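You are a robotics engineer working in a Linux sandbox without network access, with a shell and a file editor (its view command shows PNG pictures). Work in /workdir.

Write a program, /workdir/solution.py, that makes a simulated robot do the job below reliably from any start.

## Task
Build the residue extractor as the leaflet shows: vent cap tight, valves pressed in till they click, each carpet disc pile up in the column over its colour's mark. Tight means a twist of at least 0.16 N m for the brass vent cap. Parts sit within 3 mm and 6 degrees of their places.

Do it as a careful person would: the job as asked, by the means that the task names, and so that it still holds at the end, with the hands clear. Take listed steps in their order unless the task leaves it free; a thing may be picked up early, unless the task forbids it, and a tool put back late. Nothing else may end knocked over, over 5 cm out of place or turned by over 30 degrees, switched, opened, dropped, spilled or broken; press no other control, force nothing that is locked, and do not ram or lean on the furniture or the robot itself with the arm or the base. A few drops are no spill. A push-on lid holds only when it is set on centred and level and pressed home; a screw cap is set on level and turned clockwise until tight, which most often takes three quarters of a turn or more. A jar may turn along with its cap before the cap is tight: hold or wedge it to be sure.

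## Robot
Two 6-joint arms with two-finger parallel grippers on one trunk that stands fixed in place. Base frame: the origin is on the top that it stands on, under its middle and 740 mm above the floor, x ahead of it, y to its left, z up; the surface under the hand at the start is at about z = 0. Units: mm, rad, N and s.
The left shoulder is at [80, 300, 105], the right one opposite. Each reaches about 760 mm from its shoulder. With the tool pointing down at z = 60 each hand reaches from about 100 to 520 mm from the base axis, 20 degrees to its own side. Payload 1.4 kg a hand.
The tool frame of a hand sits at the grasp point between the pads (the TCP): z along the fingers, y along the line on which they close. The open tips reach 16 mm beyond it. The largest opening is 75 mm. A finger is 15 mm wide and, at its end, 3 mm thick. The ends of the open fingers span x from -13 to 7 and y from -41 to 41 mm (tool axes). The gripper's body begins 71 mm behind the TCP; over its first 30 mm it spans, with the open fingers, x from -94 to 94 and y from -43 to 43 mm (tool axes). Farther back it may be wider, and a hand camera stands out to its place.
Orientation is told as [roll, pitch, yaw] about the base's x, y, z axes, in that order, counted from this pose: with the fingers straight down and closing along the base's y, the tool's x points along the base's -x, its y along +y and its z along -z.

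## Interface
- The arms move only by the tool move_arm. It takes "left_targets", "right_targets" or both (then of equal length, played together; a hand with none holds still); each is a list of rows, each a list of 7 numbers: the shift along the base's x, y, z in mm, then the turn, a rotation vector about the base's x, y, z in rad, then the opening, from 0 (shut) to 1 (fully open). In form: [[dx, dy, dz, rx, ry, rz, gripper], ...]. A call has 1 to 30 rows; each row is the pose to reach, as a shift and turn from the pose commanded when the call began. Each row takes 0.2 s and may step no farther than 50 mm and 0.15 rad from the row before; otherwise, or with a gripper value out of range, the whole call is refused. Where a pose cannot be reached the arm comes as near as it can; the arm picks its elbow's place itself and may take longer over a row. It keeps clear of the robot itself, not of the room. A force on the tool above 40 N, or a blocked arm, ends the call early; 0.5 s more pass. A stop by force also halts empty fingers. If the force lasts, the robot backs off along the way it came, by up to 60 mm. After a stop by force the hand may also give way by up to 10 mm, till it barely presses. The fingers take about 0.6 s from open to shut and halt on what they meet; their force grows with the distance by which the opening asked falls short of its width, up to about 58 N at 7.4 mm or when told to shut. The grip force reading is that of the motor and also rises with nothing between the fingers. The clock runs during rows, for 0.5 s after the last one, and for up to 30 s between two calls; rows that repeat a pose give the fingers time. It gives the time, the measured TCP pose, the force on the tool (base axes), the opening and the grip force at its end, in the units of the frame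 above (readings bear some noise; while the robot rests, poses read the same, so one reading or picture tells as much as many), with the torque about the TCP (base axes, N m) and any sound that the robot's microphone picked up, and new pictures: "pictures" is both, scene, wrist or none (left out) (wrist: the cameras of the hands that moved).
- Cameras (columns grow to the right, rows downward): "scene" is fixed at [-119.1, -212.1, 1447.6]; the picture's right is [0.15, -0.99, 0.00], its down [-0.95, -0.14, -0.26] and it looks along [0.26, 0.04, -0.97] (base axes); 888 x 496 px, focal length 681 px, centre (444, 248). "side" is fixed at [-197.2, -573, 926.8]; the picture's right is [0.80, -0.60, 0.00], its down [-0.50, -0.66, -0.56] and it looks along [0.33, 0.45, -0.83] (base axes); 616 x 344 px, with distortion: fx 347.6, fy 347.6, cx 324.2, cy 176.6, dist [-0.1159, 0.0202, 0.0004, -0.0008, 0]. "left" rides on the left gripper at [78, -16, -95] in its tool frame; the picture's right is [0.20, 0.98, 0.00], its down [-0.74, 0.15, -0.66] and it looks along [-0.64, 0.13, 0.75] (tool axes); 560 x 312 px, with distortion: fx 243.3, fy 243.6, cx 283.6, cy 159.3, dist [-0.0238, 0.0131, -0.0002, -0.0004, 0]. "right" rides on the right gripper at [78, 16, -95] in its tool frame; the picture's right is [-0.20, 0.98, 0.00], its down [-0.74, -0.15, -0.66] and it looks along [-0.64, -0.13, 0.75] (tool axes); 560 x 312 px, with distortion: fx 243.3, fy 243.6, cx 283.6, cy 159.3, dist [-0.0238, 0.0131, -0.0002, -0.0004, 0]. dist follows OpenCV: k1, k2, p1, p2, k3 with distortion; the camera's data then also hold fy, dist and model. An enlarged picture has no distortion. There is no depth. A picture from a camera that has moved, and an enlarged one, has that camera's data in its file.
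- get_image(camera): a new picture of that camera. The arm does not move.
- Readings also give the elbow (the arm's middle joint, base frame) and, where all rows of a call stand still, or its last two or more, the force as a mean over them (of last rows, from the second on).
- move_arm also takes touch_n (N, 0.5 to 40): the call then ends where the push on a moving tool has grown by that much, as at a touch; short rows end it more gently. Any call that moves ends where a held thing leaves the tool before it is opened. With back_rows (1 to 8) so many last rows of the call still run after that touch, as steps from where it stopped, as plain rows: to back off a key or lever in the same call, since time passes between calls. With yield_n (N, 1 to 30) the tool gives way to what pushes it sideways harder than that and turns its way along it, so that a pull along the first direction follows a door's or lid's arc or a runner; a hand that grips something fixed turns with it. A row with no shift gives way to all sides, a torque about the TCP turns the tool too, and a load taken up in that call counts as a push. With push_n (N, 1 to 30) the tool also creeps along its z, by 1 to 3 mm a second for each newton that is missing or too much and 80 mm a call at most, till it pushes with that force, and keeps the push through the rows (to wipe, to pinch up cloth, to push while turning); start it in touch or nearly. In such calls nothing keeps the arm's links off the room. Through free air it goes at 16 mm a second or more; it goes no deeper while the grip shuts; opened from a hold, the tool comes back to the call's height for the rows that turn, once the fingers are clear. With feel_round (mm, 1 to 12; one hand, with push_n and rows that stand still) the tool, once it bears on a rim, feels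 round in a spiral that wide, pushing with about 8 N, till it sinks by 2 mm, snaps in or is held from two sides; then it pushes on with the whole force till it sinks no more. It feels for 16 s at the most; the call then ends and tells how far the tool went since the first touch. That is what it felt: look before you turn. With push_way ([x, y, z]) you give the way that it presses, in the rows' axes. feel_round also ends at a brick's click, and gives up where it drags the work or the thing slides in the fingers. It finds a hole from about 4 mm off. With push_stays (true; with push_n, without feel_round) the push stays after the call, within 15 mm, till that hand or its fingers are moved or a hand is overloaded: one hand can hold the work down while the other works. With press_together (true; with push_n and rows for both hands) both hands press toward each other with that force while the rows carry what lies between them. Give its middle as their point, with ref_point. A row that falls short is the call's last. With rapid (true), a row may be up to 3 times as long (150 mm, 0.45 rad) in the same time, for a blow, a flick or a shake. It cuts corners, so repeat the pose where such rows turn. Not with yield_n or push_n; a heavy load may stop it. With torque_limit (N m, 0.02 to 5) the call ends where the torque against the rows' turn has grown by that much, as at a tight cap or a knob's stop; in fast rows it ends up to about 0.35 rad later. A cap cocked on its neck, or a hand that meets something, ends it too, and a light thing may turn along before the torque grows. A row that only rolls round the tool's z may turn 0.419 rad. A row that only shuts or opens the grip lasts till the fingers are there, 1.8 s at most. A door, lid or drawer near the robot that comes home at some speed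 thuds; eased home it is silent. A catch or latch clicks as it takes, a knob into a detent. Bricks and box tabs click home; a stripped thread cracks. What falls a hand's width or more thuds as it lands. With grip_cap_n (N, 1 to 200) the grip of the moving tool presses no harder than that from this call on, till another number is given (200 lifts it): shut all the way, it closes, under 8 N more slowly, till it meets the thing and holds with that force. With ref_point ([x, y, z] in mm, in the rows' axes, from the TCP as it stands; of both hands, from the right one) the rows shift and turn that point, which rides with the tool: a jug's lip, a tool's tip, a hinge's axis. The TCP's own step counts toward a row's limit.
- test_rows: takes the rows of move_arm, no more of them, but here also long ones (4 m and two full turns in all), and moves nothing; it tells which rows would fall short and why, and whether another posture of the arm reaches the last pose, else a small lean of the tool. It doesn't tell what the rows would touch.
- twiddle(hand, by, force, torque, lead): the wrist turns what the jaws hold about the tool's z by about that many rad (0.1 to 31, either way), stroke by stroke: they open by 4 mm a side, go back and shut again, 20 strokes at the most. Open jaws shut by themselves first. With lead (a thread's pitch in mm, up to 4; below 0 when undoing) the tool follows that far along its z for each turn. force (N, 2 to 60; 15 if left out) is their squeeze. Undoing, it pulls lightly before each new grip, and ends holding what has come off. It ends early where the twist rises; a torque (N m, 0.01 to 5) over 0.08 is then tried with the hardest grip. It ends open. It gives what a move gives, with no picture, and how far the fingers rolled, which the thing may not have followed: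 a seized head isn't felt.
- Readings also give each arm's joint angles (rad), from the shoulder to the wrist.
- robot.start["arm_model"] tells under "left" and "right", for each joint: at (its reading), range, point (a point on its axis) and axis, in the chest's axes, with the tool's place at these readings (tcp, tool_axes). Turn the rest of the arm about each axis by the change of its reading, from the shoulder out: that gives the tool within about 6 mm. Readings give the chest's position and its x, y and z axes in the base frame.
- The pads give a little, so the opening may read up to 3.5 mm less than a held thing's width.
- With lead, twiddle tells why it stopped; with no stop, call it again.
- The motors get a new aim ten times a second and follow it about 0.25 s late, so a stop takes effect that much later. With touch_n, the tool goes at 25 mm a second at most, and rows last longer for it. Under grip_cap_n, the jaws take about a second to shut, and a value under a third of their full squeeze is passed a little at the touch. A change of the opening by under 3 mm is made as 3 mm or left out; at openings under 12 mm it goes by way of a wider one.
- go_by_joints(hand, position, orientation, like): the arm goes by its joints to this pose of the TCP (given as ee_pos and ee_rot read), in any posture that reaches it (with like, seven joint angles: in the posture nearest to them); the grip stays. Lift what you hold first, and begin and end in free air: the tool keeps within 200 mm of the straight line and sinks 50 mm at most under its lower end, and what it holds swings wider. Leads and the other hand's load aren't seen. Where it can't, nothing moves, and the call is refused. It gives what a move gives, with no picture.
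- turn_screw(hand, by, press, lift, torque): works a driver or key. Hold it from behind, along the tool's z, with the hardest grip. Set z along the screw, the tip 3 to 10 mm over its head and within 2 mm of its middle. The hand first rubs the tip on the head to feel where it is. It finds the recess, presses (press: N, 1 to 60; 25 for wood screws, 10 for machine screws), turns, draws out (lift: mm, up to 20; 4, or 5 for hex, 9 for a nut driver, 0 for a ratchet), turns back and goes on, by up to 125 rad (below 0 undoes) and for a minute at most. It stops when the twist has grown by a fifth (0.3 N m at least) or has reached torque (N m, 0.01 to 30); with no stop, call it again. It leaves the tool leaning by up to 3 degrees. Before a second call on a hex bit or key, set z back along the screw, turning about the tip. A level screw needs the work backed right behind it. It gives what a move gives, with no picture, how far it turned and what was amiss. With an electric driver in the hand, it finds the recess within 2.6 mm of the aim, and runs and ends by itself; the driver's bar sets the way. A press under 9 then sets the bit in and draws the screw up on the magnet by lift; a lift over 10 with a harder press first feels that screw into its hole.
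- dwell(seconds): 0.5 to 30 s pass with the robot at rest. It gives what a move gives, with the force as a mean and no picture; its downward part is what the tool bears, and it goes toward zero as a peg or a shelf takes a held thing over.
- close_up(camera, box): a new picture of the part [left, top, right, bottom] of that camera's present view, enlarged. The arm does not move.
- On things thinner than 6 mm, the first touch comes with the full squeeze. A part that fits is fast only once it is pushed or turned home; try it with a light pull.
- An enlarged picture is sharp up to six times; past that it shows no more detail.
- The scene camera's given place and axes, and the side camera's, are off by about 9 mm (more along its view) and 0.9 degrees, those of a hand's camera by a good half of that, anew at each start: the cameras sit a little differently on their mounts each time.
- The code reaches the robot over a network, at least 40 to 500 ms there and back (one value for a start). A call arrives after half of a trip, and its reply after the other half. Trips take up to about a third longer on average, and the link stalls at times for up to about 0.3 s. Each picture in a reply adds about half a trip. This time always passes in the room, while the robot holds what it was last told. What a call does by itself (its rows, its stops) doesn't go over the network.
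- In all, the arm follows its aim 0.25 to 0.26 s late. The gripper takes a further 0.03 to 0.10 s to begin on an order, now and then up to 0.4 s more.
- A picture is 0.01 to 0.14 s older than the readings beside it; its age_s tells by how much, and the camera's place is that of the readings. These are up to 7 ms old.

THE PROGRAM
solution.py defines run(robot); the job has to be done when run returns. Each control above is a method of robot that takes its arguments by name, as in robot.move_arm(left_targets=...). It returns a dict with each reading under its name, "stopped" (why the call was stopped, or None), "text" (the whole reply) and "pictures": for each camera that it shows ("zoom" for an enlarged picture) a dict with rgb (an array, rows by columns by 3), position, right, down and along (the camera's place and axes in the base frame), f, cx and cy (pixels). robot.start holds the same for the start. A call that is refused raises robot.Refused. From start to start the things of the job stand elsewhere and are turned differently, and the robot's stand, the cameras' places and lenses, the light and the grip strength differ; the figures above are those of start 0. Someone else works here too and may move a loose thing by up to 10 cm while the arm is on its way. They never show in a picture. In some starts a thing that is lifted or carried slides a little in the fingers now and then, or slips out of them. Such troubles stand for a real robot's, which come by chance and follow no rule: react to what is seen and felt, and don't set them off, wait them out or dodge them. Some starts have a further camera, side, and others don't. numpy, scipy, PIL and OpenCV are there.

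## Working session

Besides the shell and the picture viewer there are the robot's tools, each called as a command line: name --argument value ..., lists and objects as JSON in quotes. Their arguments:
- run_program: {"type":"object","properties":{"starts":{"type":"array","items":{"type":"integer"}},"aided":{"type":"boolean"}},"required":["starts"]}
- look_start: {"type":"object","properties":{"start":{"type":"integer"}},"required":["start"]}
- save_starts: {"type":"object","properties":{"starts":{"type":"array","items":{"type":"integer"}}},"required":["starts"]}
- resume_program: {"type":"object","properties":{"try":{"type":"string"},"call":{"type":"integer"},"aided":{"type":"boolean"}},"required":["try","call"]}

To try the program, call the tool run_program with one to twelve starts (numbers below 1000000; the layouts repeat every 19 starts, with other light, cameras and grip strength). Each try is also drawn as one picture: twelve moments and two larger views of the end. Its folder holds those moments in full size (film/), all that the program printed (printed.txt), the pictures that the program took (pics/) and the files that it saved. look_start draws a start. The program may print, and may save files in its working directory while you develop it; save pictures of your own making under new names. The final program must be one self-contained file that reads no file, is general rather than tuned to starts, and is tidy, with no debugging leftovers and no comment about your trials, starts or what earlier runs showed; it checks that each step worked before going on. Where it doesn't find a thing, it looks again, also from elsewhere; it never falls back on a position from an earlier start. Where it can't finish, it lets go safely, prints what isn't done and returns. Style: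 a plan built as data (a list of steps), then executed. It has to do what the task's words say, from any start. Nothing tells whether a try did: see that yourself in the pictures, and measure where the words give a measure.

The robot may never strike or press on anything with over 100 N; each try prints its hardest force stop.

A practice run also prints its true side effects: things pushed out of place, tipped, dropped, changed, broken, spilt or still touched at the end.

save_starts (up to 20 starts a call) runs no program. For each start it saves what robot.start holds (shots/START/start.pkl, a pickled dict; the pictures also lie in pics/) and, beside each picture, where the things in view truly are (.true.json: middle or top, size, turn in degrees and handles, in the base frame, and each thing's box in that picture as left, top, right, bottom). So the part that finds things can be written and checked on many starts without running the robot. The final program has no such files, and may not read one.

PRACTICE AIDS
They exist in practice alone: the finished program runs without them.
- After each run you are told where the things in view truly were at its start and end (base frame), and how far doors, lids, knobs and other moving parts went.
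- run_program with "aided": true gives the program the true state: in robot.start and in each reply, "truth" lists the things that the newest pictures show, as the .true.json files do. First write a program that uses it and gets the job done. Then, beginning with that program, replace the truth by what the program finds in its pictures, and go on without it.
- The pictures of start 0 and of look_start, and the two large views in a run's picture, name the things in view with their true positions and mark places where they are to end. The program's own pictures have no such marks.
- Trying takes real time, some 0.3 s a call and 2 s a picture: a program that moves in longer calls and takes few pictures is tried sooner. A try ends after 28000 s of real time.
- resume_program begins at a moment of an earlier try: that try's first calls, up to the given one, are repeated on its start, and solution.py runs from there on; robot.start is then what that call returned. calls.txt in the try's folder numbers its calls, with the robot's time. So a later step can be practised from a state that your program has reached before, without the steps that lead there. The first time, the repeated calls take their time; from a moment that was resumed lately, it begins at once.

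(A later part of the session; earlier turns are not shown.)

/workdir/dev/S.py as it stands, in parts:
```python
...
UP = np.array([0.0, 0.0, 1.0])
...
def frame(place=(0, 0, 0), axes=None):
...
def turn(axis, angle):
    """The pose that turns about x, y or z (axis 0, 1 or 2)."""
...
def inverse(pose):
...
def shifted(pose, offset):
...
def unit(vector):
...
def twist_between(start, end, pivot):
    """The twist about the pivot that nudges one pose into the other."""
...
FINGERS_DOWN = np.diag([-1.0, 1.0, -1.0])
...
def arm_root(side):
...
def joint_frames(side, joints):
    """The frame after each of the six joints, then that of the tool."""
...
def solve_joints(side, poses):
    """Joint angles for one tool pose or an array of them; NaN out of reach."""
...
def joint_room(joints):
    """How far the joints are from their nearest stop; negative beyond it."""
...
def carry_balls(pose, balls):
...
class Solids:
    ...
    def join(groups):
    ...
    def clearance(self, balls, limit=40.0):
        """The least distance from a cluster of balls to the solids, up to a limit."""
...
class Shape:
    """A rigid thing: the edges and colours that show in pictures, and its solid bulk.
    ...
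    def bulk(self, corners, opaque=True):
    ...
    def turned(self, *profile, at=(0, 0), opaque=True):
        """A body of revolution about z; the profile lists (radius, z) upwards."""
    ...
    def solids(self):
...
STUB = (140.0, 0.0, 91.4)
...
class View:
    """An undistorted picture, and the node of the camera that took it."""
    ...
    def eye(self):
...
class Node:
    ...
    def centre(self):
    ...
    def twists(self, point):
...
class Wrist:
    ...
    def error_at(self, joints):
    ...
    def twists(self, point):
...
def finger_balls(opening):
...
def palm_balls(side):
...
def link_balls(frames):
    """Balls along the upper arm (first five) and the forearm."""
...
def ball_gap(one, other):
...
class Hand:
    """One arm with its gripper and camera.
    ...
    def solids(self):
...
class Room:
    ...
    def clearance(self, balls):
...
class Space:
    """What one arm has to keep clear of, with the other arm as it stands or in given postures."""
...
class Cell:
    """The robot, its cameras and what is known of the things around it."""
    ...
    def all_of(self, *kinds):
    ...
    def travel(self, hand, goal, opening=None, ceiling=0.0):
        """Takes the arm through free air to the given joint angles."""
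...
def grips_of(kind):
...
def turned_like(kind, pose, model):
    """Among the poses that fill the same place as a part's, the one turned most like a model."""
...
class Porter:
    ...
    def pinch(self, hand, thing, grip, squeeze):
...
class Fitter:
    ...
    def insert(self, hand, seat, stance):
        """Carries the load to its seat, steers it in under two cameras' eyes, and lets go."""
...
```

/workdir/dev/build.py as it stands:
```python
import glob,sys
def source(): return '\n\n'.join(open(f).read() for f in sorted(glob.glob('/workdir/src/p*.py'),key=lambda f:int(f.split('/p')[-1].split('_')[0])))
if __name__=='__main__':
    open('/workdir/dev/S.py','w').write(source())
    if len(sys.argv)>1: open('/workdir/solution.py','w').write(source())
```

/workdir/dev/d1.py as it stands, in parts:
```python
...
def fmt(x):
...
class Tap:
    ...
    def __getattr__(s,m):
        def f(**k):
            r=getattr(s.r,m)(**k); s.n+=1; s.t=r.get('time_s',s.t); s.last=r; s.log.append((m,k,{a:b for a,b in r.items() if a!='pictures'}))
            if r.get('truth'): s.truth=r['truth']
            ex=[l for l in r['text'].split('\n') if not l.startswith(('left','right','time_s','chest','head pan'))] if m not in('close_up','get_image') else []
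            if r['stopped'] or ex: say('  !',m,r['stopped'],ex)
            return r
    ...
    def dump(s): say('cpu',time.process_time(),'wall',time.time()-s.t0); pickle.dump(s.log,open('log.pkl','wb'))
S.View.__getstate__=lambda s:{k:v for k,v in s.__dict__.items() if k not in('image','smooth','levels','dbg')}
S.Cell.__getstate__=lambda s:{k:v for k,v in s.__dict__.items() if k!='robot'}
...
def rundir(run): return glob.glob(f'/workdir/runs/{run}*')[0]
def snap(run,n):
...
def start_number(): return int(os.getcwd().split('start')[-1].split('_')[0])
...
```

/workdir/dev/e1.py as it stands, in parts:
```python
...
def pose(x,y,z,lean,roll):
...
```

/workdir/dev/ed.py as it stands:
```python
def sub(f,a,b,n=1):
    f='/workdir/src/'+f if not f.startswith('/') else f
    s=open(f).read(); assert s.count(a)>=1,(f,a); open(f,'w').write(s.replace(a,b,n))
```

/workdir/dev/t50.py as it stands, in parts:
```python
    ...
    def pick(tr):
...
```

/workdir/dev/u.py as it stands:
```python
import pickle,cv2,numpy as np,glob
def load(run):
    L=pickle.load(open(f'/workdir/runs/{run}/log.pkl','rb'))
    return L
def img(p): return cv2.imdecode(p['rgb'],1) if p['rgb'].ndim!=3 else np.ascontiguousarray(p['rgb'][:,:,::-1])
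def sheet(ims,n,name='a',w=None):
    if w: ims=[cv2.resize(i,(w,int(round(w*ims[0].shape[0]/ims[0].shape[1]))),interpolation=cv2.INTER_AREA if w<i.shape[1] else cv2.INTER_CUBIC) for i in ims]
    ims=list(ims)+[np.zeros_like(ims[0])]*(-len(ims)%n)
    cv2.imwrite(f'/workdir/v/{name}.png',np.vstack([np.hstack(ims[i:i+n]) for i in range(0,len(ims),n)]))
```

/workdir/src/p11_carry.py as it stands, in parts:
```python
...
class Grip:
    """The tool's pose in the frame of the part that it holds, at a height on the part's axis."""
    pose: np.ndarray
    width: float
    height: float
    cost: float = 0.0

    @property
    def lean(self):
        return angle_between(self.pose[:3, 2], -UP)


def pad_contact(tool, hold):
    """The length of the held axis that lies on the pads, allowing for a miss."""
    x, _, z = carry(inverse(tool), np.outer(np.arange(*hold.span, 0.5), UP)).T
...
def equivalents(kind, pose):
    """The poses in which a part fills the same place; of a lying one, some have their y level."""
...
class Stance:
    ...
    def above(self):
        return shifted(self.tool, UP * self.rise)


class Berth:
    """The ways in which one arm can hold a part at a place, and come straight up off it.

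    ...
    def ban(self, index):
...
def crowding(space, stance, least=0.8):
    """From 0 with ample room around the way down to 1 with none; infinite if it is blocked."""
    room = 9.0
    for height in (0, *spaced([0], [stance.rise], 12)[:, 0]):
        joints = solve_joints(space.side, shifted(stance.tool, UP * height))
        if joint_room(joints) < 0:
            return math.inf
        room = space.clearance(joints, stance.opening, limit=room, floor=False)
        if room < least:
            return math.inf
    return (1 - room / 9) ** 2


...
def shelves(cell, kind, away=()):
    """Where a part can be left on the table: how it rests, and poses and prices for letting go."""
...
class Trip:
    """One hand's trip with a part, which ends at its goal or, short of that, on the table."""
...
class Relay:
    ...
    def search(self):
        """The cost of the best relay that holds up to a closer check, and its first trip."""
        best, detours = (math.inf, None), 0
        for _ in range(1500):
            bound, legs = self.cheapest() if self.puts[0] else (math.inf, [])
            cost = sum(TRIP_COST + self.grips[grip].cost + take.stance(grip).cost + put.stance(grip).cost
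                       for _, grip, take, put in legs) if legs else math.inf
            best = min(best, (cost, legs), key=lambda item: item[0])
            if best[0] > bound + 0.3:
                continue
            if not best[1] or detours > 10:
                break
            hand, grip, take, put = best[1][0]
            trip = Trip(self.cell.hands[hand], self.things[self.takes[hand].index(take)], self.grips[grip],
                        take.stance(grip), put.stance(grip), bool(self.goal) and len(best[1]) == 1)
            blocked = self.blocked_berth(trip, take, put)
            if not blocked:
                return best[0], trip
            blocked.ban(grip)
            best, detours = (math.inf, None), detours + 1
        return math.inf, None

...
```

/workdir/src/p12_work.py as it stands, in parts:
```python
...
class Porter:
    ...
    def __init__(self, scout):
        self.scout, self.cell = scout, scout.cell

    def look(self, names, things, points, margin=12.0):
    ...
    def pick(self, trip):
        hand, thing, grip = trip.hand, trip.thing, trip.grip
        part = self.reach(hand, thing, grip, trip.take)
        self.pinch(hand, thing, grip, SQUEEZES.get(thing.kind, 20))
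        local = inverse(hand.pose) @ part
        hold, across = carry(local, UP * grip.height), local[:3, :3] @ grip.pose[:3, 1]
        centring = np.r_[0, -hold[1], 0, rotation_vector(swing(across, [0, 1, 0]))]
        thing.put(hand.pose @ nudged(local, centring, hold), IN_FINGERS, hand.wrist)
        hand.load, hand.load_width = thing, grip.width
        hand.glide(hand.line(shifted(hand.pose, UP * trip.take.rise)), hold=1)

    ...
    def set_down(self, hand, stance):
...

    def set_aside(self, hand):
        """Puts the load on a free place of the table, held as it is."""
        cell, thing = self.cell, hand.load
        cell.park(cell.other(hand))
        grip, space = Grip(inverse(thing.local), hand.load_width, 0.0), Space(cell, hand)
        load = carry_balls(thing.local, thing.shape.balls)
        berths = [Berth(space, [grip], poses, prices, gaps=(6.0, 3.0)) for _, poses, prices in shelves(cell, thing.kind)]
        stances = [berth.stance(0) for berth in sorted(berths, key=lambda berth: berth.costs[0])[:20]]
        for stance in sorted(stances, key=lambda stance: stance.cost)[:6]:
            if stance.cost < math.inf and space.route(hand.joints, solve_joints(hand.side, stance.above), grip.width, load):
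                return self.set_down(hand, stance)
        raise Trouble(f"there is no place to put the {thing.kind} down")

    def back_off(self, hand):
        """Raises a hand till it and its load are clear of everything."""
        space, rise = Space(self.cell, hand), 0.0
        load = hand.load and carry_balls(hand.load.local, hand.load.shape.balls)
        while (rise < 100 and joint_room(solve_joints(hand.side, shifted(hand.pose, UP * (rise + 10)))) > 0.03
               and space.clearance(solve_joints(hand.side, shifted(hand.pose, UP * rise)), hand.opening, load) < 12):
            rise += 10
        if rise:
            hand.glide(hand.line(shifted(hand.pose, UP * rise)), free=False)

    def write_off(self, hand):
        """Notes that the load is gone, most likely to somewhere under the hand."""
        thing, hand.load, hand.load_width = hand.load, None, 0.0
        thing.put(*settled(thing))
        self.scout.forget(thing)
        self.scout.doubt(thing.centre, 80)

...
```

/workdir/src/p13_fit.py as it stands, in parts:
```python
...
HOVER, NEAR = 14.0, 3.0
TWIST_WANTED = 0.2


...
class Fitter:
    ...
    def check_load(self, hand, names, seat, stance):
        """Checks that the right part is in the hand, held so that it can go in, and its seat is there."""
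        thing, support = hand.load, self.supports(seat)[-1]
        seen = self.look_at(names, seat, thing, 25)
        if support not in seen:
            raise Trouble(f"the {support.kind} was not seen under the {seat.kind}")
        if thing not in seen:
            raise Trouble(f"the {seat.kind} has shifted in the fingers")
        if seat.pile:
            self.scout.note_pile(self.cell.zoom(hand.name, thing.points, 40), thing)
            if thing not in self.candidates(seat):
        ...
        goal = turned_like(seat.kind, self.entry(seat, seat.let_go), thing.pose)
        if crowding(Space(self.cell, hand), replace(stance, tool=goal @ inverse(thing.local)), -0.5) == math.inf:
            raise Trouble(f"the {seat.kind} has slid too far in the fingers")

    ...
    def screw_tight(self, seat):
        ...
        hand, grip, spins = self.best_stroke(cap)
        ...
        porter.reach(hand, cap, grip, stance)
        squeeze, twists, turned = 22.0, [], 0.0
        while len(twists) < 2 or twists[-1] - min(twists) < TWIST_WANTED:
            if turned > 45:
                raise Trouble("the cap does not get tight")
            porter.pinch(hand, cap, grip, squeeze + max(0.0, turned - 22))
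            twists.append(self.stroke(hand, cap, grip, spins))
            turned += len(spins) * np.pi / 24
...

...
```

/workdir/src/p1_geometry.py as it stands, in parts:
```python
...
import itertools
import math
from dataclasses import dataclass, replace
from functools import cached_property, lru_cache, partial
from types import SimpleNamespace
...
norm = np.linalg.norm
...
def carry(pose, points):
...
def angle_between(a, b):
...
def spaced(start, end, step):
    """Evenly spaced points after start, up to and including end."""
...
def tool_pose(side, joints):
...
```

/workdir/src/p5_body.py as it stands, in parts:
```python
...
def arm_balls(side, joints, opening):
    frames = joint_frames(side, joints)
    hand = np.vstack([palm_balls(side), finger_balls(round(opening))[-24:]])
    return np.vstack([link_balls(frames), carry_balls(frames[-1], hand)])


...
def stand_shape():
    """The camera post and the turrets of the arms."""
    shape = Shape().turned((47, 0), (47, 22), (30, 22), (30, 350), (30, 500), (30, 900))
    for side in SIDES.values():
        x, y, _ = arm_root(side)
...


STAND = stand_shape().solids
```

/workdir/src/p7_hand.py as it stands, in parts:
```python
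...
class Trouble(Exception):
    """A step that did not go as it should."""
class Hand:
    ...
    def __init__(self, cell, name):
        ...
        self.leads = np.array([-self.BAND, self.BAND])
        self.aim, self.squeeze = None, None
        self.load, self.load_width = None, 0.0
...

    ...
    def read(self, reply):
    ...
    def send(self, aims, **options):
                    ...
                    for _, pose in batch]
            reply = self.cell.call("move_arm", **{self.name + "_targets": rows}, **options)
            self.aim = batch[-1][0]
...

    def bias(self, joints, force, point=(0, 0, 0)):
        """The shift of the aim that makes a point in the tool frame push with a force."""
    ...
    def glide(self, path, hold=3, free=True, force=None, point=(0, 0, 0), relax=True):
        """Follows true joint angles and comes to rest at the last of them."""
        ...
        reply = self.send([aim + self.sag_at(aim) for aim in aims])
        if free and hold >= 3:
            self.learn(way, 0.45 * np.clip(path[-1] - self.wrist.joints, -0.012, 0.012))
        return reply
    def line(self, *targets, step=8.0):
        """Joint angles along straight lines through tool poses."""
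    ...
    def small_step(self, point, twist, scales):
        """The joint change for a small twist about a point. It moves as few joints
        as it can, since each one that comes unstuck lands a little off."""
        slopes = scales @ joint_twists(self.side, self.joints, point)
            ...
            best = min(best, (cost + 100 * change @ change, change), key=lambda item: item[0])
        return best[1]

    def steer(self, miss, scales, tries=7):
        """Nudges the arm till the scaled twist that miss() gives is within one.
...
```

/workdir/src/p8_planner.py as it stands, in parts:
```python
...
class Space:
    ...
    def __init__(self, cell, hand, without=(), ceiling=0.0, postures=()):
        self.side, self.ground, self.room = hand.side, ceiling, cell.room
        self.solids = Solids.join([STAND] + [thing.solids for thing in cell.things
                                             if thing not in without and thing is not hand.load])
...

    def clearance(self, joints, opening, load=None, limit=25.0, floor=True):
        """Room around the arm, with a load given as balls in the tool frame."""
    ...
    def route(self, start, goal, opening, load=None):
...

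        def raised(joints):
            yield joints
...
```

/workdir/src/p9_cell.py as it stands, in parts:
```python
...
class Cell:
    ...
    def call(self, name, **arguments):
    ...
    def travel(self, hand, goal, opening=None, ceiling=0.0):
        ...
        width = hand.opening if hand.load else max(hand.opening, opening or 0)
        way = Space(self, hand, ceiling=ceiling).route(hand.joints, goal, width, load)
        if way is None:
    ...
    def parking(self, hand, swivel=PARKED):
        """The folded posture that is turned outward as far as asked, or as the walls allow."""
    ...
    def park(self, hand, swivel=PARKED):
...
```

```bash
cd /workdir/dev; cat > t65.py <<'E'
from d1 import *
for run,n in (('019_start222',303),('019_start221',174)):
    c,v=snap(run,n); h=[h for h in c.hands if h.load][0]; t=h.load; base=c.all_of('base')[0]
    goal=turned_like('cap',base.pose@frame(np.subtract(STUB,UP*9)),t.pose); sp=Space(c,h)
    for z in (0,12,24):
        q=solve_joints(h.side,shifted(goal@inverse(t.local),UP*z)); fr=joint_frames(h.side,q)
        f=carry_balls(fr[-1],finger_balls(37)); p=carry_balls(fr[-1],palm_balls(h.side)); l=link_balls(fr)
        print(z,q,joint_room(q),'other',ball_gap(np.vstack([p[::3],l[3:]]),sp.other)-25,'self',ball_gap(p,l[:5]),'walls',sp.room.clearance(np.vstack([f,p,l[4:]])),[round(sp.solids.clearance(b),1) for b in (f,p,l[4:])])
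E
python t65.py
```

```text
0 [ 0.41 -0.19  2.09  0.98 -0.03 -0.11] 0.5564603676207389 other 4.27154788558504 self 60.5238548692636 walls 149.81524808750243 [11.8, 40.0, 40.0]
12 [ 0.41 -0.2   2.04  1.03 -0.03 -0.11] 0.5082753292921967 other -1.459843086070169 self 63.873044171550006 walls 149.15783096623485 [14.6, 40.0, 40.0]
24 [ 0.41 -0.2   1.99  1.07 -0.03 -0.11] 0.46062198919752695 other -4.560688874663068 self 68.01607578495467 walls 149.06751367555904 [16.8, 40.0, 40.0]
0 [-1.14  0.6   1.24  0.62 -0.05 -0.07] 0.9169091881127436 other 6.658910582061527 self 224.022606167299 walls 288.19426910002335 [11.9, 40.0, 40.0]
12 [-1.14  0.6   1.19  0.67 -0.05 -0.07] 0.869437023944289 other 1.5006291770577427 self 221.7700832240107 walls 288.1809147728467 [14.6, 40.0, 40.0]
24 [-1.14  0.6   1.14  0.71 -0.05 -0.07] 0.820284240355357 other -1.0919942785400174 self 219.32903153096458 walls 288.37192668389145 [18.9, 40.0, 40.0]
```

```bash
cd /workdir/dev; cat > /tmp/e1.py <<'E'
from ed import sub
sub('p1_geometry.py','import math\n','import math\nimport re\n')
# body
sub('p5_body.py','finger_balls(round(opening))[-24:]])','finger_balls(round(opening))[::3] + [0, 0, 0, 4]])')
sub('p5_body.py','''    """The camera post and the turrets of the arms."""
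    shape = Shape().turned((47, 0), (47, 22), (30, 22), (30, 350), (30, 500), (30, 900))
''','''    """The trunk, which leans back, and the turrets of the arms."""
    shape = Shape().turned((58, 0), (58, 32), (36, 32), (30, 105))
    for heights in ((100, 250), (250, 400), (400, 550), (550, 750)):
        shape.bulk([(x + 33 - z / 3, y, z) for x in (-22, 22) for y in (-22, 22) for z in heights])
''')
# planner
sub('p8_planner.py','''        self.side, self.ground, self.room = hand.side, ceiling, cell.room
''','''        self.side, self.ground, self.room, self.shunned = hand.side, ceiling, cell.room, hand.shunned
''')
s=open('/workdir/src/p8_planner.py').read()
a=s.index('    def clearance(self, joints'); b=s.index('        def raised(')
s=s[:a]+'''    def gaps(self, joints, opening, load=None, limit=25.0, floor=True):
        """How far the arm is from things, the floor, the robot's body, the other arm and the walls.
        A load is given as balls in the tool frame."""
        frames = joint_frames(self.side, joints)
        fingers = carry_balls(frames[-1], finger_balls(round(opening)))
        palm, links = carry_balls(frames[-1], palm_balls(self.side)), link_balls(frames)
        groups = [fingers, palm, links[4:]] + ([] if load is None else [carry_balls(frames[-1], load)])
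        things, balls = limit, np.vstack(groups)
        for group in groups:
            things = self.solids.clearance(group, things)
        low = balls if floor else palm
        body = min(STAND.clearance(fingers, limit + 18) - 18, ball_gap(palm, links[:5]),
                   *(norm(carry(frames[-1] - pose, 80 * np.eye(3)), axis=1).max() - 20 for pose in self.shunned))
        other = ball_gap(np.vstack([fingers[::3], palm, links[3:]]), self.other) - 25
        return np.minimum(limit, [things, (low[:, 2] - low[:, 3]).min() - self.ground, body, other,
                                  self.room.clearance(balls)])

    def clearance(self, joints, opening, load=None, limit=25.0, floor=True):
        return self.gaps(joints, opening, load, limit, floor).min() if joint_room(joints) > 0 else -math.inf

    def headroom(self, tool, opening, load=None, least=0.0):
        """The height, from the least on, to which the tool should rise straight to be well clear."""
        best, most = least, -math.inf
        for rise in least + np.arange(0, 101, 10):
            joints = solve_joints(self.side, shifted(tool, UP * rise))
            if joint_room(joints) < 0.05:
                break
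            gaps = self.gaps(joints, opening, load, 12.0)
            if gaps[2:].min() < 0.8 and rise > least or gaps[0] < min(most, 0.8) - 1:
                break
            if gaps[:2].min() > most + 1:
                best, most = rise, gaps[:2].min()
        return best

    def route(self, start, goal, opening, load=None):
        """Joint waypoints from start to goal, well clear of everything, or None."""
        if joint_room(goal) < 0:
            return None
        ends = [(tool_pose(self.side, joints)[:3, 3], self.gaps(joints, opening, load)) for joints in (start, goal)]
        tightest = min(0.0, joint_room(start))

        @lru_cache(maxsize=None)
        def is_clear(a, b, margin):
            for joints in spaced(a, b, (0.03, 0.035, 0.04, 0.06, 0.08, 0.15)):
                place = tool_pose(self.side, joints)[:3, 3]
                needs = np.min([gaps - 1.5 + 0.15 * norm(place - end) for end, gaps in ends], axis=0)
                if (joint_room(joints) < tightest
                        or (self.gaps(joints, opening, load, margin) < np.minimum(needs, margin)).any()):
                    return False
            return True

'''+s[b:]
open('/workdir/src/p8_planner.py','w').write(s)
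# hand
sub('p7_hand.py','self.aim, self.squeeze = None, None','self.aim, self.squeeze, self.shunned = None, None, []')
sub('p7_hand.py','''            reply = self.cell.call("move_arm",''','''            if len(rows) > 4:
                self.vet(rows, batch)
            reply = self.cell.call("move_arm",''')
sub('p7_hand.py','''    def bias(self''','''    def vet(self, rows, stops):
        """Asks whether the robot would hold the arm back from itself, and shuns such a pose from then on."""
        text = self.cell.call("test_rows", **{self.name + "_targets": rows})["text"]
        found = re.search(r"\\(row (\\d+): the arm would meet ([^;]*)", text)
        if found:
            aim = stops[int(found[1]) - 1][0]
            self.shunned.append(tool_pose(self.side, aim + self.wrist.error_at(aim)))
            raise Trouble(f"the {self.name} arm would meet {found[2]}")

    def bias(self''')
sub('p7_hand.py','''        if free and hold >= 3:
''','''        if free and np.abs(path[-1] - self.wrist.joints).max() > 0.08:
            self.aim = None
            raise Trouble(f"the {self.name} arm did not get where it was sent")
        if free and hold >= 3:
''')
sub('p7_hand.py','''        """The joint change for a small twist about a point. It moves as few joints
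        as it can, since each one that comes unstuck lands a little off."""''','''        """The joint change for a small twist about a point. It moves as few joints as
        will put the tool's turn right, since each one that comes unstuck lands a little off."""''')
sub('p7_hand.py','''        return best[1]

''','''        if np.abs(slopes @ best[1] - wanted)[3:].max() < 0.9:
            return best[1]
        change = np.linalg.solve(slopes.T @ slopes + np.eye(6) * 30, slopes.T @ wanted)
        return change / max(1.0, np.abs(change).max() / 0.15)

''')
# carry
sub('p11_carry.py','''        joints = solve_joints(space.side, shifted(stance.tool, UP * height))
        if joint_room(joints) < 0:
            return math.inf
        room =''','''        joints = solve_joints(space.side, shifted(stance.tool, UP * height))
        room =''')
s=open('/workdir/src/p11_carry.py').read()
a=s.index('            hand, grip, take, put = best[1][0]')
s=s[:a]+'''            side, index, take, put = best[1][0]
            trip = self.trip(side, index, take, put, bool(self.goal) and len(best[1]) == 1)
            blocked = self.blocked_berth(trip, take, put)
            if not blocked:
                return best[0], trip
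            blocked.ban(index)
            best, detours = (math.inf, None), detours + 1
        return math.inf, None

    def trip(self, side, index, take, put, final):
        thing, grip = self.things[self.takes[side].index(take)], self.grips[index]
        stances = [berth.stance(index).raised(take.space, grip.load(thing)) for berth in (take, put)]
        return Trip(self.cell.hands[side], thing, grip, *stances, final)

    def blocked_berth(self, trip, take, put):
        """The berth, if any, to which there is no path through the air."""
        hand, load = trip.hand, trip.grip.load(trip.thing)
        start, end = (solve_joints(hand.side, stance.above) for stance in (trip.take, trip.put))
        if self.space(hand, ()).route(hand.joints, start, max(hand.opening, trip.take.opening)) is None:
            return take
        return put if take.space.route(start, end, trip.grip.width, load) is None else None
'''
open('/workdir/src/p11_carry.py','w').write(s)
sub('p11_carry.py','''        return angle_between(self.pose[:3, 2], -UP)
''','''        return angle_between(self.pose[:3, 2], -UP)

    def load(self, thing):
        return carry_balls(inverse(self.pose), thing.shape.balls)
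''')
sub('p11_carry.py','''        return shifted(self.tool, UP * self.rise)
''','''        return shifted(self.tool, UP * self.rise)

    def raised(self, space, load=None):
        return replace(self, rise=space.headroom(self.tool, self.opening, load, self.rise))
''')
# work
sub('p12_work.py','self.scout, self.cell = scout, scout.cell\n','self.scout, self.cell, self.source = scout, scout.cell, None\n')
sub('p12_work.py','''        local = inverse(hand.pose) @ part
''','''        local, self.source = inverse(hand.pose) @ part, None if thing.parent else part
''')
s=open('/workdir/src/p12_work.py').read()
a=s.index('    def set_aside('); b=s.index('    def write_off(')
s=s[:a]+'''    def set_aside(self, hand):
        """Puts the load back or on a free place, held as it is; failing that, lets go just over one."""
        cell, thing = self.cell, hand.load
        cell.park(cell.other(hand))
        grip, space = Grip(inverse(thing.local), hand.load_width, 0.0), Space(cell, hand)
        places = [(poses, prices) for _, poses, prices in shelves(cell, thing.kind)]
        if self.source is not None:
            places.append((equivalents(thing.kind, self.source), 0.3))
        for height in (0, 8, 20):
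            berths = [Berth(space, [grip], shifted(poses, UP * height), prices, gaps=(6.0, 3.0))
                      for poses, prices in places]
            stances = [berth.stance(0) for berth in sorted(berths, key=lambda berth: berth.costs[0])[:20]]
            for stance in sorted((each for each in stances if each.cost < math.inf), key=lambda each: each.cost)[:6]:
                stance = stance.raised(space, hand.load_balls)
                if space.route(hand.joints, solve_joints(hand.side, stance.above), grip.width, hand.load_balls):
                    return self.set_down(hand, stance)
        raise Trouble(f"there is no place to put the {thing.kind} down")

    def back_off(self, hand):
        """Raises a hand till it and its load are clear of everything."""
        rise = Space(self.cell, hand).headroom(hand.pose, hand.opening, hand.load_balls)
        if rise:
            hand.glide(hand.line(shifted(hand.pose, UP * rise)), free=False)

'''+s[b:]
open('/workdir/src/p12_work.py','w').write(s)
sub('p7_hand.py','''    @property
    def sag(self):''','''    @property
    def load_balls(self):
        return self.load and carry_balls(self.load.local, self.load.shape.balls)

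    @property
    def sag(self):''')
sub('p9_cell.py','''        load = hand.load and carry_balls(hand.load.local, hand.load.shape.balls)
''','')
sub('p9_cell.py','route(hand.joints, goal, width, load)','route(hand.joints, goal, width, hand.load_balls)')
sub('p13_fit.py','''        if crowding(Space(self.cell, hand), replace(stance, tool=goal @ inverse(thing.local)), -0.5) == math.inf:''','''        space = Space(self.cell, hand, postures=[self.cell.parking(self.cell.other(hand))])
        if crowding(space, replace(stance, tool=goal @ inverse(thing.local), rise=seat.let_go + NEAR), -0.5) == math.inf:''')
E
PYTHONPATH=. python /tmp/e1.py; python build.py; python -c "import S"; cat t55.py; grep -n "stroke\|pinch" ../runs/019_start222/out.txt | cut -c1-150 | head -30
```

```text
from d1 import *
import sys
np.set_printoptions(precision=3)
run=sys.argv[1]; L=pickle.load(open(rundir(run)+'/log.pkl','rb'))
for n in map(int,sys.argv[2:]):
    m,k,r=L[n-1]
    print(n,m,{a:(np.array(b)[[0,-1]].round(2).tolist(),len(b)) if 'targets' in a else b for a,b in k.items()})
    for h in('left','right'):
        if h+'_targets' in k or k.get('hand')==h: print('   ',r[h+'_ee_pos'],r[h+'_joint angles'],r[h+'_force'],r['time_s'],r['text'].split('\n')[-1][:200])
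221:[114 161s]     pinch 26.40 of 27.40 F 17.00
391:[295 326s]     pinch 26.40 of 27.40 F 17.30
433:[321 373s]     pinch 26.40 of 27.40 F 16.40
509:[395 455s]     pinch 26.40 of 27.40 F 17.60
510:[398 463s]   stroke right cap@[285,-202,92] <Grip> <(26, 4, 4)> -> 0.01
516:[405 476s]     pinch 26.40 of 27.40 F 17.30
517:[408 484s]   stroke right cap@[285,-202,91] <Grip> <(26, 4, 4)> -> 0.02
523:[415 496s]     pinch 26.60 of 27.40 F 17.40
524:[418 504s]   stroke right cap@[285,-202,91] <Grip> <(26, 4, 4)> -> 0.02
530:[423 515s]     pinch 26.40 of 27.40 F 17.30
531:[426 522s]   stroke right cap@[285,-202,90] <Grip> <(26, 4, 4)> -> -0.02
537:[431 533s]     pinch 26.20 of 27.40 F 17.60
538:[434 540s]   stroke right cap@[285,-202,89] <Grip> <(26, 4, 4)> -> -0.01
544:[440 552s]     pinch 26.40 of 27.40 F 17.50
545:[443 560s]   stroke right cap@[285,-202,89] <Grip> <(26, 4, 4)> -> 0.01
551:[449 571s]     pinch 26.40 of 27.40 F 17.10
552:[452 578s]   stroke right cap@[285,-202,88] <Grip> <(26, 4, 4)> -> 0.18
558:[458 590s]     pinch 26.20 of 27.40 F 20.10
559:[461 597s]   stroke right cap@[285,-202,88] <Grip> <(26, 4, 4)> -> 0.15
565:[466 607s]     pinch 26.20 of 27.40 F 29.00
566:[469 615s]   stroke right cap@[285,-202,88] <Grip> <(26, 4, 4)> -> 0.34
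587:[489 644s]     pinch 5.30 of 5.60 F 58.40
```

```bash
cd /workdir/dev; cat > /tmp/e2.py <<'E'
from ed import sub
sub('p13_fit.py','''        squeeze, twists, turned = 22.0, [], 0.0
        while len(twists) < 2 or twists[-1] - min(twists) < TWIST_WANTED:
            if turned > 45:
                raise Trouble("the cap does not get tight")
            porter.pinch(hand, cap, grip, squeeze + max(0.0, turned - 22))
''','''        twists, turned = [], 0.0
        while not twists or twists[-1] - min(FREE_TWIST, np.median(twists[:-1] or FREE_TWIST)) < TWIST_WANTED:
            if turned > 50:
                raise Trouble("the cap does not get tight")
            porter.pinch(hand, cap, grip, 28 + 0.7 * max(0.0, turned - 25))
''')
sub('p13_fit.py','TWIST_WANTED = 0.2\n','TWIST_WANTED, FREE_TWIST = 0.22, 0.1\n')
sub('/workdir/dev/d1.py','S.View.__getstate__=','S.Hand.shunned=[]\nS.View.__getstate__=')
sub('/workdir/dev/d1.py',"if m not in('close_up','get_image') else []","if m not in('close_up','get_image') and not r['text'].startswith('every row') else []")
E
PYTHONPATH=. python /tmp/e2.py; python build.py; time python t50.py 018_
```

```text
018_start211 L2 trips 21 cpu 15 capR8:0.2+0.0 stroke26 [R0:0.0] racR16:0.0+0.0 viaR16:0.0+0.2 viaR8:0.0+0.6 viaR8:0.0+0.5 colL~48:0.2+0.1 valR~96:0.0+0.0 
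   !!put vial 4 into the rack: no way was found to bring a vial to its place ['vial@[120,-234,28]']
 lidR0:0.0+0.2 valL88:0.1+0.0 [R8:0.2] valR72:0.2+1.7 [R8:0.3] valR56:1.8+0.5 [R16:0.0] valR80:1.1+0.9 [R16:0.1] colR32:0.0+0.0 colL64:0.0+0.6 colR56:0.0+1.0 colR~104:0.0+0.0 colR56:0.1+1.1 disR24:0.0+1.9 disR24:0.2+1.9 disR24:0.0+1.9 disR24:0.0+1.9
018_start213 L4 trips 20 cpu 32 capR16:0.1+0.0 stroke26 [R0:0.0] racR16:0.0+0.0 viaR16:0.0+0.2 viaR0:0.0+0.6 viaR16:0.0+0.8 disR~8:0.5+0.0 
   !!put vial 4 into the rack: no way was found to bring a vial to its place ['vial@[139,-293,28]']
 lidR8:0.1+0.3 valL88:0.0+0.0 [R8:0.3] valR48:0.1+0.3 [R8:0.3] valR72:0.0+0.8 [R16:0.1] valR72:0.0+0.4 [R16:0.1] colR40:0.0+0.0 colL64:0.2+0.6 colL~72:0.0+0.0 colR64:0.1+1.0 colR80:0.5+2.2 disR24:0.0+1.9 disR24:0.0+1.9 disR24:0.0+1.9 disR40:0.4+3.0
018_start214 L5 trips 20 cpu 9 capL~136:2.3+1.3 capL72:0.1+0.1 stroke26 [R0:0.0] racL24:0.0+0.1 viaR24:0.0+0.1 viaR16:0.0+0.2 viaR24:0.1+0.2 viaL24:0.0+0.1 lidR16:0.1+0.0 valL80:0.0+0.0 [L16:0.0] valR88:0.2+0.0 [L16:0.1] valL80:0.2+0.3 [R16:0.0] valL~112:0.0+0.0 valL80:0.0+0.3 [R16:0.0] colL32:0.0+0.0 colL32:0.0+0.1 colL32:0.0+0.1 
   !!put column 4 into its valve: no way was found to bring a column to its place ['column@[148,249,33]']
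 disL24:0.0+1.8 disR24:0.1+1.9 disR24:0.0+1.8 disR32:0.7+2.2
018_start216 L7 trips 20 cpu 9 capL~144:1.8+1.5 capL72:0.0+0.1 stroke26 [R0:0.0] racL24:0.0+0.1 viaL16:0.0+0.1 viaR16:0.0+0.2 viaR24:0.0+0.2 viaR8:0.1+0.3 lidL40:0.0+0.1 valL64:0.1+0.0 [L16:0.0] valL64:0.2+0.2 [L16:0.1] valL72:0.2+0.3 [R16:0.0] valL~96:1.6+0.0 valR72:0.0+0.0 [R16:0.0] colL32:0.0+0.0 colL40:0.2+0.1 colL40:0.0+0.1 
   !!put column 4 into its valve: no way was found to bring a column to its place ['column@[154,353,33]']
 disR32:0.0+2.2 disR24:0.0+1.9 disR24:0.5+1.8 disR88:0.4+2.6
018_start219 L10 trips 19 cpu 14 capR32:0.0+0.0 stroke26 [R0:0.0] racR16:0.0+0.0 viaR16:0.0+0.2 viaR16:0.0+0.3 viaR24:0.0+0.5 colR~56:0.3+0.2 colL~64:0.0+0.0 
   !!put vial 4 into the rack: no way was found to bring a vial to its place ['vial@[118,-128,11]']
 lidR8:0.1+0.1 valL80:0.0+0.0 [R8:0.2] valL56:0.1+0.4 [R16:0.1] valR72:2.7+0.8 [R16:0.1] 
   !!set valve 4 on its port: no valve was found []
 [R8:0.3] colL40:0.0+0.0 colR48:0.0+0.3 colL56:0.1+0.3 colR72:0.0+0.8 disR~144:2.6+1.5 disL88:0.1+2.5 disR24:0.0+1.9 
   !!put the red disc into its column: no way was found to bring a disc to its place ['disc@[139,-363,6]']
 disR24:0.0+1.9
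018_start220 L11 trips 18 cpu 32 
   !!set the vent cap on: no way was found to bring a cap to its place ['cap@[170,-307,8]']
 stroke26 [R0:0.0] racR16:0.0+0.0 viaR16:0.0+0.2 viaR8:0.0+0.6 viaR8:0.0+0.5 viaR48:0.0+1.1 lidR8:0.1+0.3 valR80:0.1+0.5 [R8:0.3] valL104:0.2+1.2 [R8:0.3] valR~96:2.0+0.0 valL64:0.1+0.2 [R16:0.1] disR~8:0.0+0.0 
   !!set valve 4 on its port: no way was found to bring a valve to its place ['valve@[158,-374,10]']
 [R8:0.3] colR32:0.0+0.0 colL64:0.1+0.6 
   !!put column 3 into its valve: no way was found to bring a column to its place ['column@[224,-149,33]', 'column@[86,-84,33]']
 colL~64:0.1+0.0 colR64:0.1+1.2 disR24:0.4+1.9 disR24:0.1+1.9 disR24:0.0+1.9 
   !!put the green disc into its column: no way was found to bring a disc to its place ['disc@[361,-420,6]']

018_start221 L12 trips 20 cpu 9 capL40:0.0+0.0 stroke26 [R0:0.0] racR24:0.1+0.1 viaL16:0.0+0.1 viaR8:0.0+0.4 viaR24:0.0+0.2 viaR16:0.0+0.2 lidR8:0.1+0.1 valL72:0.0+0.0 [L16:0.1] valL88:0.0+0.3 [R16:0.0] valL80:0.4+0.3 [R16:0.0] valR~96:1.2+0.1 valR72:0.1+0.0 [R16:0.0] colR32:0.0+0.0 colR32:0.0+0.0 colL32:0.5+0.0 colR48:2.8+0.4 disR24:0.1+1.9 disR24:0.0+1.8 disR24:0.0+1.8 disR24:0.2+1.8
018_start222 L13 trips 21 cpu 20 capL~136:0.0+1.4 capL72:0.1+0.1 stroke26 [R0:0.0] racR24:0.1+0.1 viaR16:0.0+0.1 viaL24:0.0+0.1 viaR16:0.0+0.2 valR~104:0.0+0.0 valR~80:0.0+0.2 
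   !!put vial 4 into the rack: no way was found to bring a vial to its place ['vial@[75,-12,28]']
 lidR8:0.1+0.1 valR80:0.0+0.0 [R16:0.1] valL80:0.1+0.3 [R16:0.0] valL56:1.9+0.5 [R16:0.0] valL~88:0.3+0.0 valR72:0.0+0.0 [R16:0.0] colR32:0.0+0.0 colL32:0.0+0.1 colL32:0.0+0.1 colR32:0.0+0.1 
   !!put the blue disc into its column: no way was found to bring a disc to its place ['disc@[147,-253,6]']
 disR24:0.5+1.8 disR24:0.0+1.8 disR24:0.0+1.8
018_start224 L15 trips 21 cpu 9 capR~144:0.1+1.2 capL72:0.1+0.1 stroke26 [R0:0.0] racR16:0.1+0.0 viaR16:0.0+0.1 viaR16:0.0+0.2 viaR24:0.0+0.2 viaR16:0.1+0.2 lidR8:0.1+0.1 valL80:0.1+0.2 [R16:0.0] valL80:0.1+0.3 [R16:0.0] valL56:0.1+0.5 [R16:0.0] valL~96:0.1+0.1 valR72:0.0+0.1 [R8:0.4] colR32:0.0+0.0 colL32:0.1+0.1 colL40:0.0+0.0 colR40:0.0+0.2 disR32:0.1+2.6 disR24:0.8+1.8 disR24:0.0+1.8 disR24:0.0+1.8
018_start225 L16 trips 20 cpu 28 viaR~8:0.0+0.0 capR~144:0.2+1.5 capR64:0.1+0.3 stroke26 [R0:0.0] racR16:0.0+0.0 viaR16:0.0+0.2 viaR16:0.0+0.3 viaR24:0.0+0.5 viaR32:0.0+0.3 lidR8:0.1+0.1 valL96:0.0+0.1 [R16:0.0] valR48:0.1+0.4 [R16:0.1] valL56:0.6+0.1 [R16:0.1] valL72:0.8+0.3 [R8:0.3] colR32:0.0+0.0 colL48:0.0+0.1 colL56:0.0+0.3 colR40:0.3+1.1 disR32:0.9+2.5 disR24:0.0+1.9 
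   !!put the red disc into its column: no way was found to bring a disc to its place ['disc@[120,-379,6]']
 disR24:0.0+1.9
018_start226 L17 trips 18 cpu 8 capR~136:0.1+1.4 capR72:0.1+0.1 stroke18 [R24:0.0] racR24:0.0+0.0 viaR16:0.0+0.2 viaR24:0.0+0.2 viaR32:0.1+0.6 
   !!put vial 4 into the rack: no way was found to bring a vial to its place ['vial@[757,-431,28]']
 
   !!put the lid on: no way was found to bring a lid to its place ['lid@[634,-198,20]']
 valR80:0.0+0.0 [R16:0.0] valR80:0.3+0.1 [R16:0.1] valR56:0.0+0.4 [R16:0.1] valR~104:2.0+0.0 valR80:0.0+0.1 [R16:0.2] colR32:0.0+0.0 colR32:0.0+0.2 colR32:0.0+0.2 colR88:0.1+2.3 disR40:0.0+2.2 disR24:0.0+1.8 disR24:0.1+1.9 
   !!put the green disc into its column: no disc was found []

018_start227 L18 trips 21 cpu 9 capL~136:0.1+1.2 capR72:0.3+0.5 stroke26 [R0:0.0] racR16:0.0+0.1 viaR16:0.0+0.1 viaL24:0.0+0.1 viaR24:0.0+0.2 viaR16:0.0+0.2 lidR8:0.1+0.1 valL72:0.1+0.0 [R16:0.0] valL96:0.2+0.5 [R16:0.0] valL64:0.8+0.7 [R16:0.0] valL~96:0.3+0.0 valR72:0.0+0.1 [R16:0.1] colR32:0.0+0.0 colR48:0.0+0.2 colL40:0.0+0.1 colL88:0.0+2.7 disR24:0.0+1.8 disR24:0.0+1.8 disR32:0.1+2.6 disR24:0.0+1.9
real	1m43.266s
user	3m15.023s
sys	0m0.523s
```

```bash
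cd /workdir/dev; cat > t66.py <<'E'
from t50 import *
np.set_printoptions(precision=1)
def parts(sp,q,op):
    fr=joint_frames(sp.side,q); f=carry_balls(fr[-1],finger_balls(round(op))); p=carry_balls(fr[-1],palm_balls(sp.side)); l=link_balls(fr)
    o=sp.solids.pick(np.arange(len(sp.solids.balls))>=len(STAND.balls))
    return np.array([min(o.clearance(b) for b in (f,p,l[4:])),(p[:,2]-p[:,3]).min(),STAND.clearance(f,60)-18,STAND.clearance(p),ball_gap(p,l[:5]),ball_gap(np.vstack([f[::3],p,l[3:]]),sp.other)-25,sp.room.clearance(np.vstack([f,p,l[4:]]))])
def job(a):
    run,xy=a; s=load(rundir(run)); c=s.cell; t=min(c.things,key=lambda t:norm(t.centre[:2]-xy)); out=[f'{run} {fmt(t)} tilt {t.pose[2,2]:.2f}']
    G=grips_of(t.kind)
    for h in c.hands:
        sp=Space(c,h,[t],postures=[c.parking(c.other(h))]); b=Berth(sp,G,equivalents(t.kind,t.pose)); R=[]
        for i,j in zip(*np.nonzero(b.rough<math.inf)):
            if i%2: continue
            g=np.min([parts(sp,solve_joints(h.side,shifted(b.tools[i,j],UP*z)),G[i].width+8) for z in (0,40)],axis=0); R.append((g.min(),i,j,g))
        R.sort(key=lambda r:-r[0]); out.append(f'  {h.name} n {len(R)} ok {sum(r[0]>.8 for r in R)}')
        for m,i,j,g in R[:1]: out[-1]+=f' lean {math.degrees(G[i].lean):.0f} cost {b.rough[i,j]:.1f} q {solve_joints(h.side,b.tools[i,j])} gaps {np.minimum(g,40).round()}'
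    return '\n'.join(out)
if __name__=='__main__':
  print('things floor fing-body palm-body palm-upper other walls')
  for r in Pool(2).imap(job,[('018_start211',(120,-234)),('018_start213',(139,-293)),('018_start214',(148,249)),('018_start216',(154,353)),('018_start219',(118,-128)),('018_start219',(139,-363)),('018_start220',(170,-307)),('018_start220',(158,-374)),('018_start220',(224,-149)),('018_start220',(86,-84)),('018_start220',(361,-420)),('018_start222',(75,-12)),('018_start222',(147,-253)),('018_start225',(120,-379)),('018_start226',(757,-431)),('018_start226',(634,-198))]): print(r,flush=True)
E
time python t66.py
```

```text
things floor fing-body palm-body palm-upper other walls
018_start211 vial@[120,-234,28] tilt 1.00
  left n 102 ok 0 lean 56 cost 0.4 q [-1.1  1.   1.1  0.9  1.  -1.7] gaps [ -6.  12. -10.  40.  40.  30.  40.]
  right n 117 ok 0 lean 16 cost 0.3 q [ 0.7 -0.2  2.4  1.3 -0.   0.2] gaps [ 15.  40. -12.  17.  -4.  40.  40.]
018_start213 vial@[139,-293,28] tilt 1.00
  left n 44 ok 0 lean 64 cost 0.3 q [-1.2  0.9  1.1  0.4  1.   0.7] gaps [  8.   3. -16.  11.  40.  -4.  40.]
  right n 89 ok 0 lean 16 cost 0.4 q [-0.1 -0.3  2.4  1.3 -0.   0.2] gaps [ -1.  40. -17.  17.  -6.  40.  40.]
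018_start214 column@[148,249,33] tilt 1.00
  left n 49 ok 0 lean 8 cost 0.3 q [-0.4 -0.3  2.3  1.3  0.  -0.2] gaps [ 40.  40. -10.  25.   1.  40.  40.]
  right n 42 ok 0 lean 56 cost 0.9 q [ 1.1  1.2  0.7  1.2 -1.   1.7] gaps [-0. 22. -7. 40. 40. 40. 40.]
018_start216 column@[154,353,33] tilt 1.00
  left n 57 ok 0 lean 8 cost 0.3 q [ 0.5 -0.3  2.3  1.3 -0.  -0. ] gaps [13. 40. -8. 25. -8. 40. 40.]
  right n 10 ok 0 lean 64 cost 0.1 q [ 1.3  0.9  1.2  0.  -0.5 -0.2] gaps [ -4.  15. -14.   3.  40. -27.  40.]
018_start219 vial@[118,-128,11] tilt 0.00
  left n 18 ok 0 lean 80 cost 0.1 q [-1.2  0.6  1.5  0.9  0.3 -1.1] gaps [-6. 40. 40. 40. 40. 40. 40.]
  right n 38 ok 0 lean 88 cost 0.1 q [ 0.8 -0.3  2.6  0.8 -0.2  0.8] gaps [-4. 40. 40.  9. 40. 40. 40.]
018_start219 disc@[139,-363,6] tilt 1.00
  left n 2 ok 0 lean 48 cost 0.3 q [-1.5  1.1  0.7  0.5 -0.1 -0.1] gaps [  6.   6. -36. -40.  40. -39.  40.]
  right n 348 ok 0 lean 40 cost 0.3 q [-0.6  0.4  2.2  1.3  0.  -0. ] gaps [-7.  6. -7. 12.  3. 40. 40.]
018_start220 cap@[170,-307,8] tilt 1.00
  left n 10 ok 0 lean 48 cost 0.2 q [-1.3  1.   0.8  0.6  0.6  0.6] gaps [-13.   6. -16.   7.  40.  -7.  40.]
  right n 182 ok 0 lean 32 cost 0.1 q [-0.8  0.1  2.4  1.1 -0.3  0.5] gaps [ -5.  21. -12.  -6.  39.  40.  40.]
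018_start220 valve@[158,-374,10] tilt 0.00
  left n 0 ok 0
  right n 46 ok 0 lean 88 cost 0.0 q [-0.8 -0.3  2.5  1.1 -0.2 -0.7] gaps [  6.  40. -13.   0.  15.  40.  40.]
018_start220 column@[224,-149,33] tilt 1.00
  left n 81 ok 63 lean 16 cost 0.1 q [-1.2  0.7  1.   1.1  0.   0.1] gaps [40. 40. 40. 40. 40. 40. 40.]
  right n 192 ok 131 lean 24 cost 0.1 q [ 0.9 -0.3  2.3  0.9  0.3  0.8] gaps [39. 40. 40. 40. 40. 40. 40.]
018_start220 column@[86,-84,33] tilt 1.00
  left n 148 ok 81 lean 0 cost 0.3 q [-1.4  0.5  1.4  1.2 -0.  -1.1] gaps [32. 40. 28. 34. 40. 40. 40.]
  right n 193 ok 113 lean 32 cost 0.1 q [ 1.2 -0.4  2.4  0.9 -0.5 -1.1] gaps [34. 40. 35. 36. 40. 40. 40.]
018_start220 disc@[361,-420,6] tilt 1.00
  left n 0 ok 0
  right n 300 ok 71 lean 16 cost 0.1 q [-0.6  0.5  1.7  1.1 -0.2  0.9] gaps [13. 40. 40. 40. 40. 40. 40.]
018_start222 vial@[75,-12,28] tilt 1.00
  left n 351 ok 0 lean 24 cost 0.4 q [-1.2  0.5  1.6  1.3  0.3 -0.9] gaps [ 8. 40. -2. 29. 40. 40. 40.]
  right n 356 ok 0 lean 56 cost 0.7 q [ 1.1  0.2  2.   1.2 -0.9 -2. ] gaps [11. 25. -1. 40. 40. 40. 40.]
018_start222 disc@[147,-253,6] tilt 1.00
  left n 46 ok 0 lean 48 cost 0.2 q [-1.2  0.9  1.1  0.7  0.7  0.9] gaps [-10.   7. -15.   8.  40.  20.  40.]
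  right n 351 ok 0 lean 24 cost 0.0 q [ 0.2  0.   2.4  1.1 -0.1  0.2] gaps [ -8.  36. -10.   4.   6.  40.  40.]
018_start225 disc@[120,-379,6] tilt 1.00
  left n 0 ok 0
  right n 342 ok 0 lean 40 cost 0.3 q [-1.   0.4  2.2  1.3 -0.   0. ] gaps [ 9.  6. -8. 12.  7. 40. 40.]
018_start226 vial@[757,-431,28] tilt 1.00
  left n 0 ok 0
  right n 3 ok 0 lean 64 cost 0.1 q [-0.2  1.1  0.9  0.1 -0.2 -0.1] gaps [ 0.  3. 40. 40. 40. 40.  3.]
018_start226 lid@[634,-198,20] tilt 1.00
  left n 0 ok 0
  right n 0 ok 0
real	0m2.258s
user	0m3.979s
sys	0m0.051s
```

```bash
cd /workdir/dev; cat > e2.py <<'E'
from d1 import *
import d1
def go(robot):
    tap=Tap(robot); c=Cell(tap); n=start_number(); rng=np.random.default_rng(n); out=[]
    h=c.hands[1]; other=n>=8 and n<10; post=n>=10
    c.park(c.hands[0],[0.6,1.2][n%2]); c.travel(h,np.array([0.0,0.0,1.7,1.0,0,0]) if n<8 else np.array([0.9,0.3,1.4,1.0,0,0]),[30,30,44,14][n%4])
    o=tool_pose(h.side,h.aim); root=arm_root(1 if other else -1)*[1,1,0]*(not post)
    while len(out)<330:
        b=rng.uniform(-1.9,1.9) if not other else rng.uniform(-2.0,0.3); u=np.array([math.cos(b),math.sin(b),0]); p=root+u*rng.uniform(50,90)+UP*rng.choice([8,8,12,50,60])
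        lean=rng.uniform(0,1.35)*rng.uniform(.5,1); T=frame(p)@turn(2,rng.uniform(0,6.28))@turn(1,lean)@frame(axes=FINGERS_DOWN)
        if rng.random()<.4: T=T@turn(2,rng.uniform(0,6.28))
        d=unit(u+UP*rng.choice([0,0,.5,2]))
        q=solve_joints(-1,np.array([shifted(T,d*s) for s in np.arange(126,-1,-6)])); ok=joint_room(q)>0.03
        q=q[ok]
        if len(q)<12 or np.abs(np.diff(q,axis=0)).max()>.15: continue
        qs=np.vstack([spaced(h.aim,q[0],np.abs(q[0]-h.aim).max()/7.9),q[1:]])
        rows=[[*twist_between(o,tool_pose(h.side,x),o[:3,3]).tolist(),h.grip/75] for x in qs]
        try: r=robot.test_rows(right_targets=rows); t=r['text']
        except robot.Refused as e: t='REFUSED '+str(e)
        out.append((qs,t,h.grip,c.hands[0].wrist.joints))
    pickle.dump(out,open('probe.pkl','wb')); tap.dump()
E
cat > ../solution.py <<'E'
import sys; sys.path.insert(0,'/workdir/dev')
import e2
def run(robot): e2.go(robot)
E
```

```text
(no output)
```

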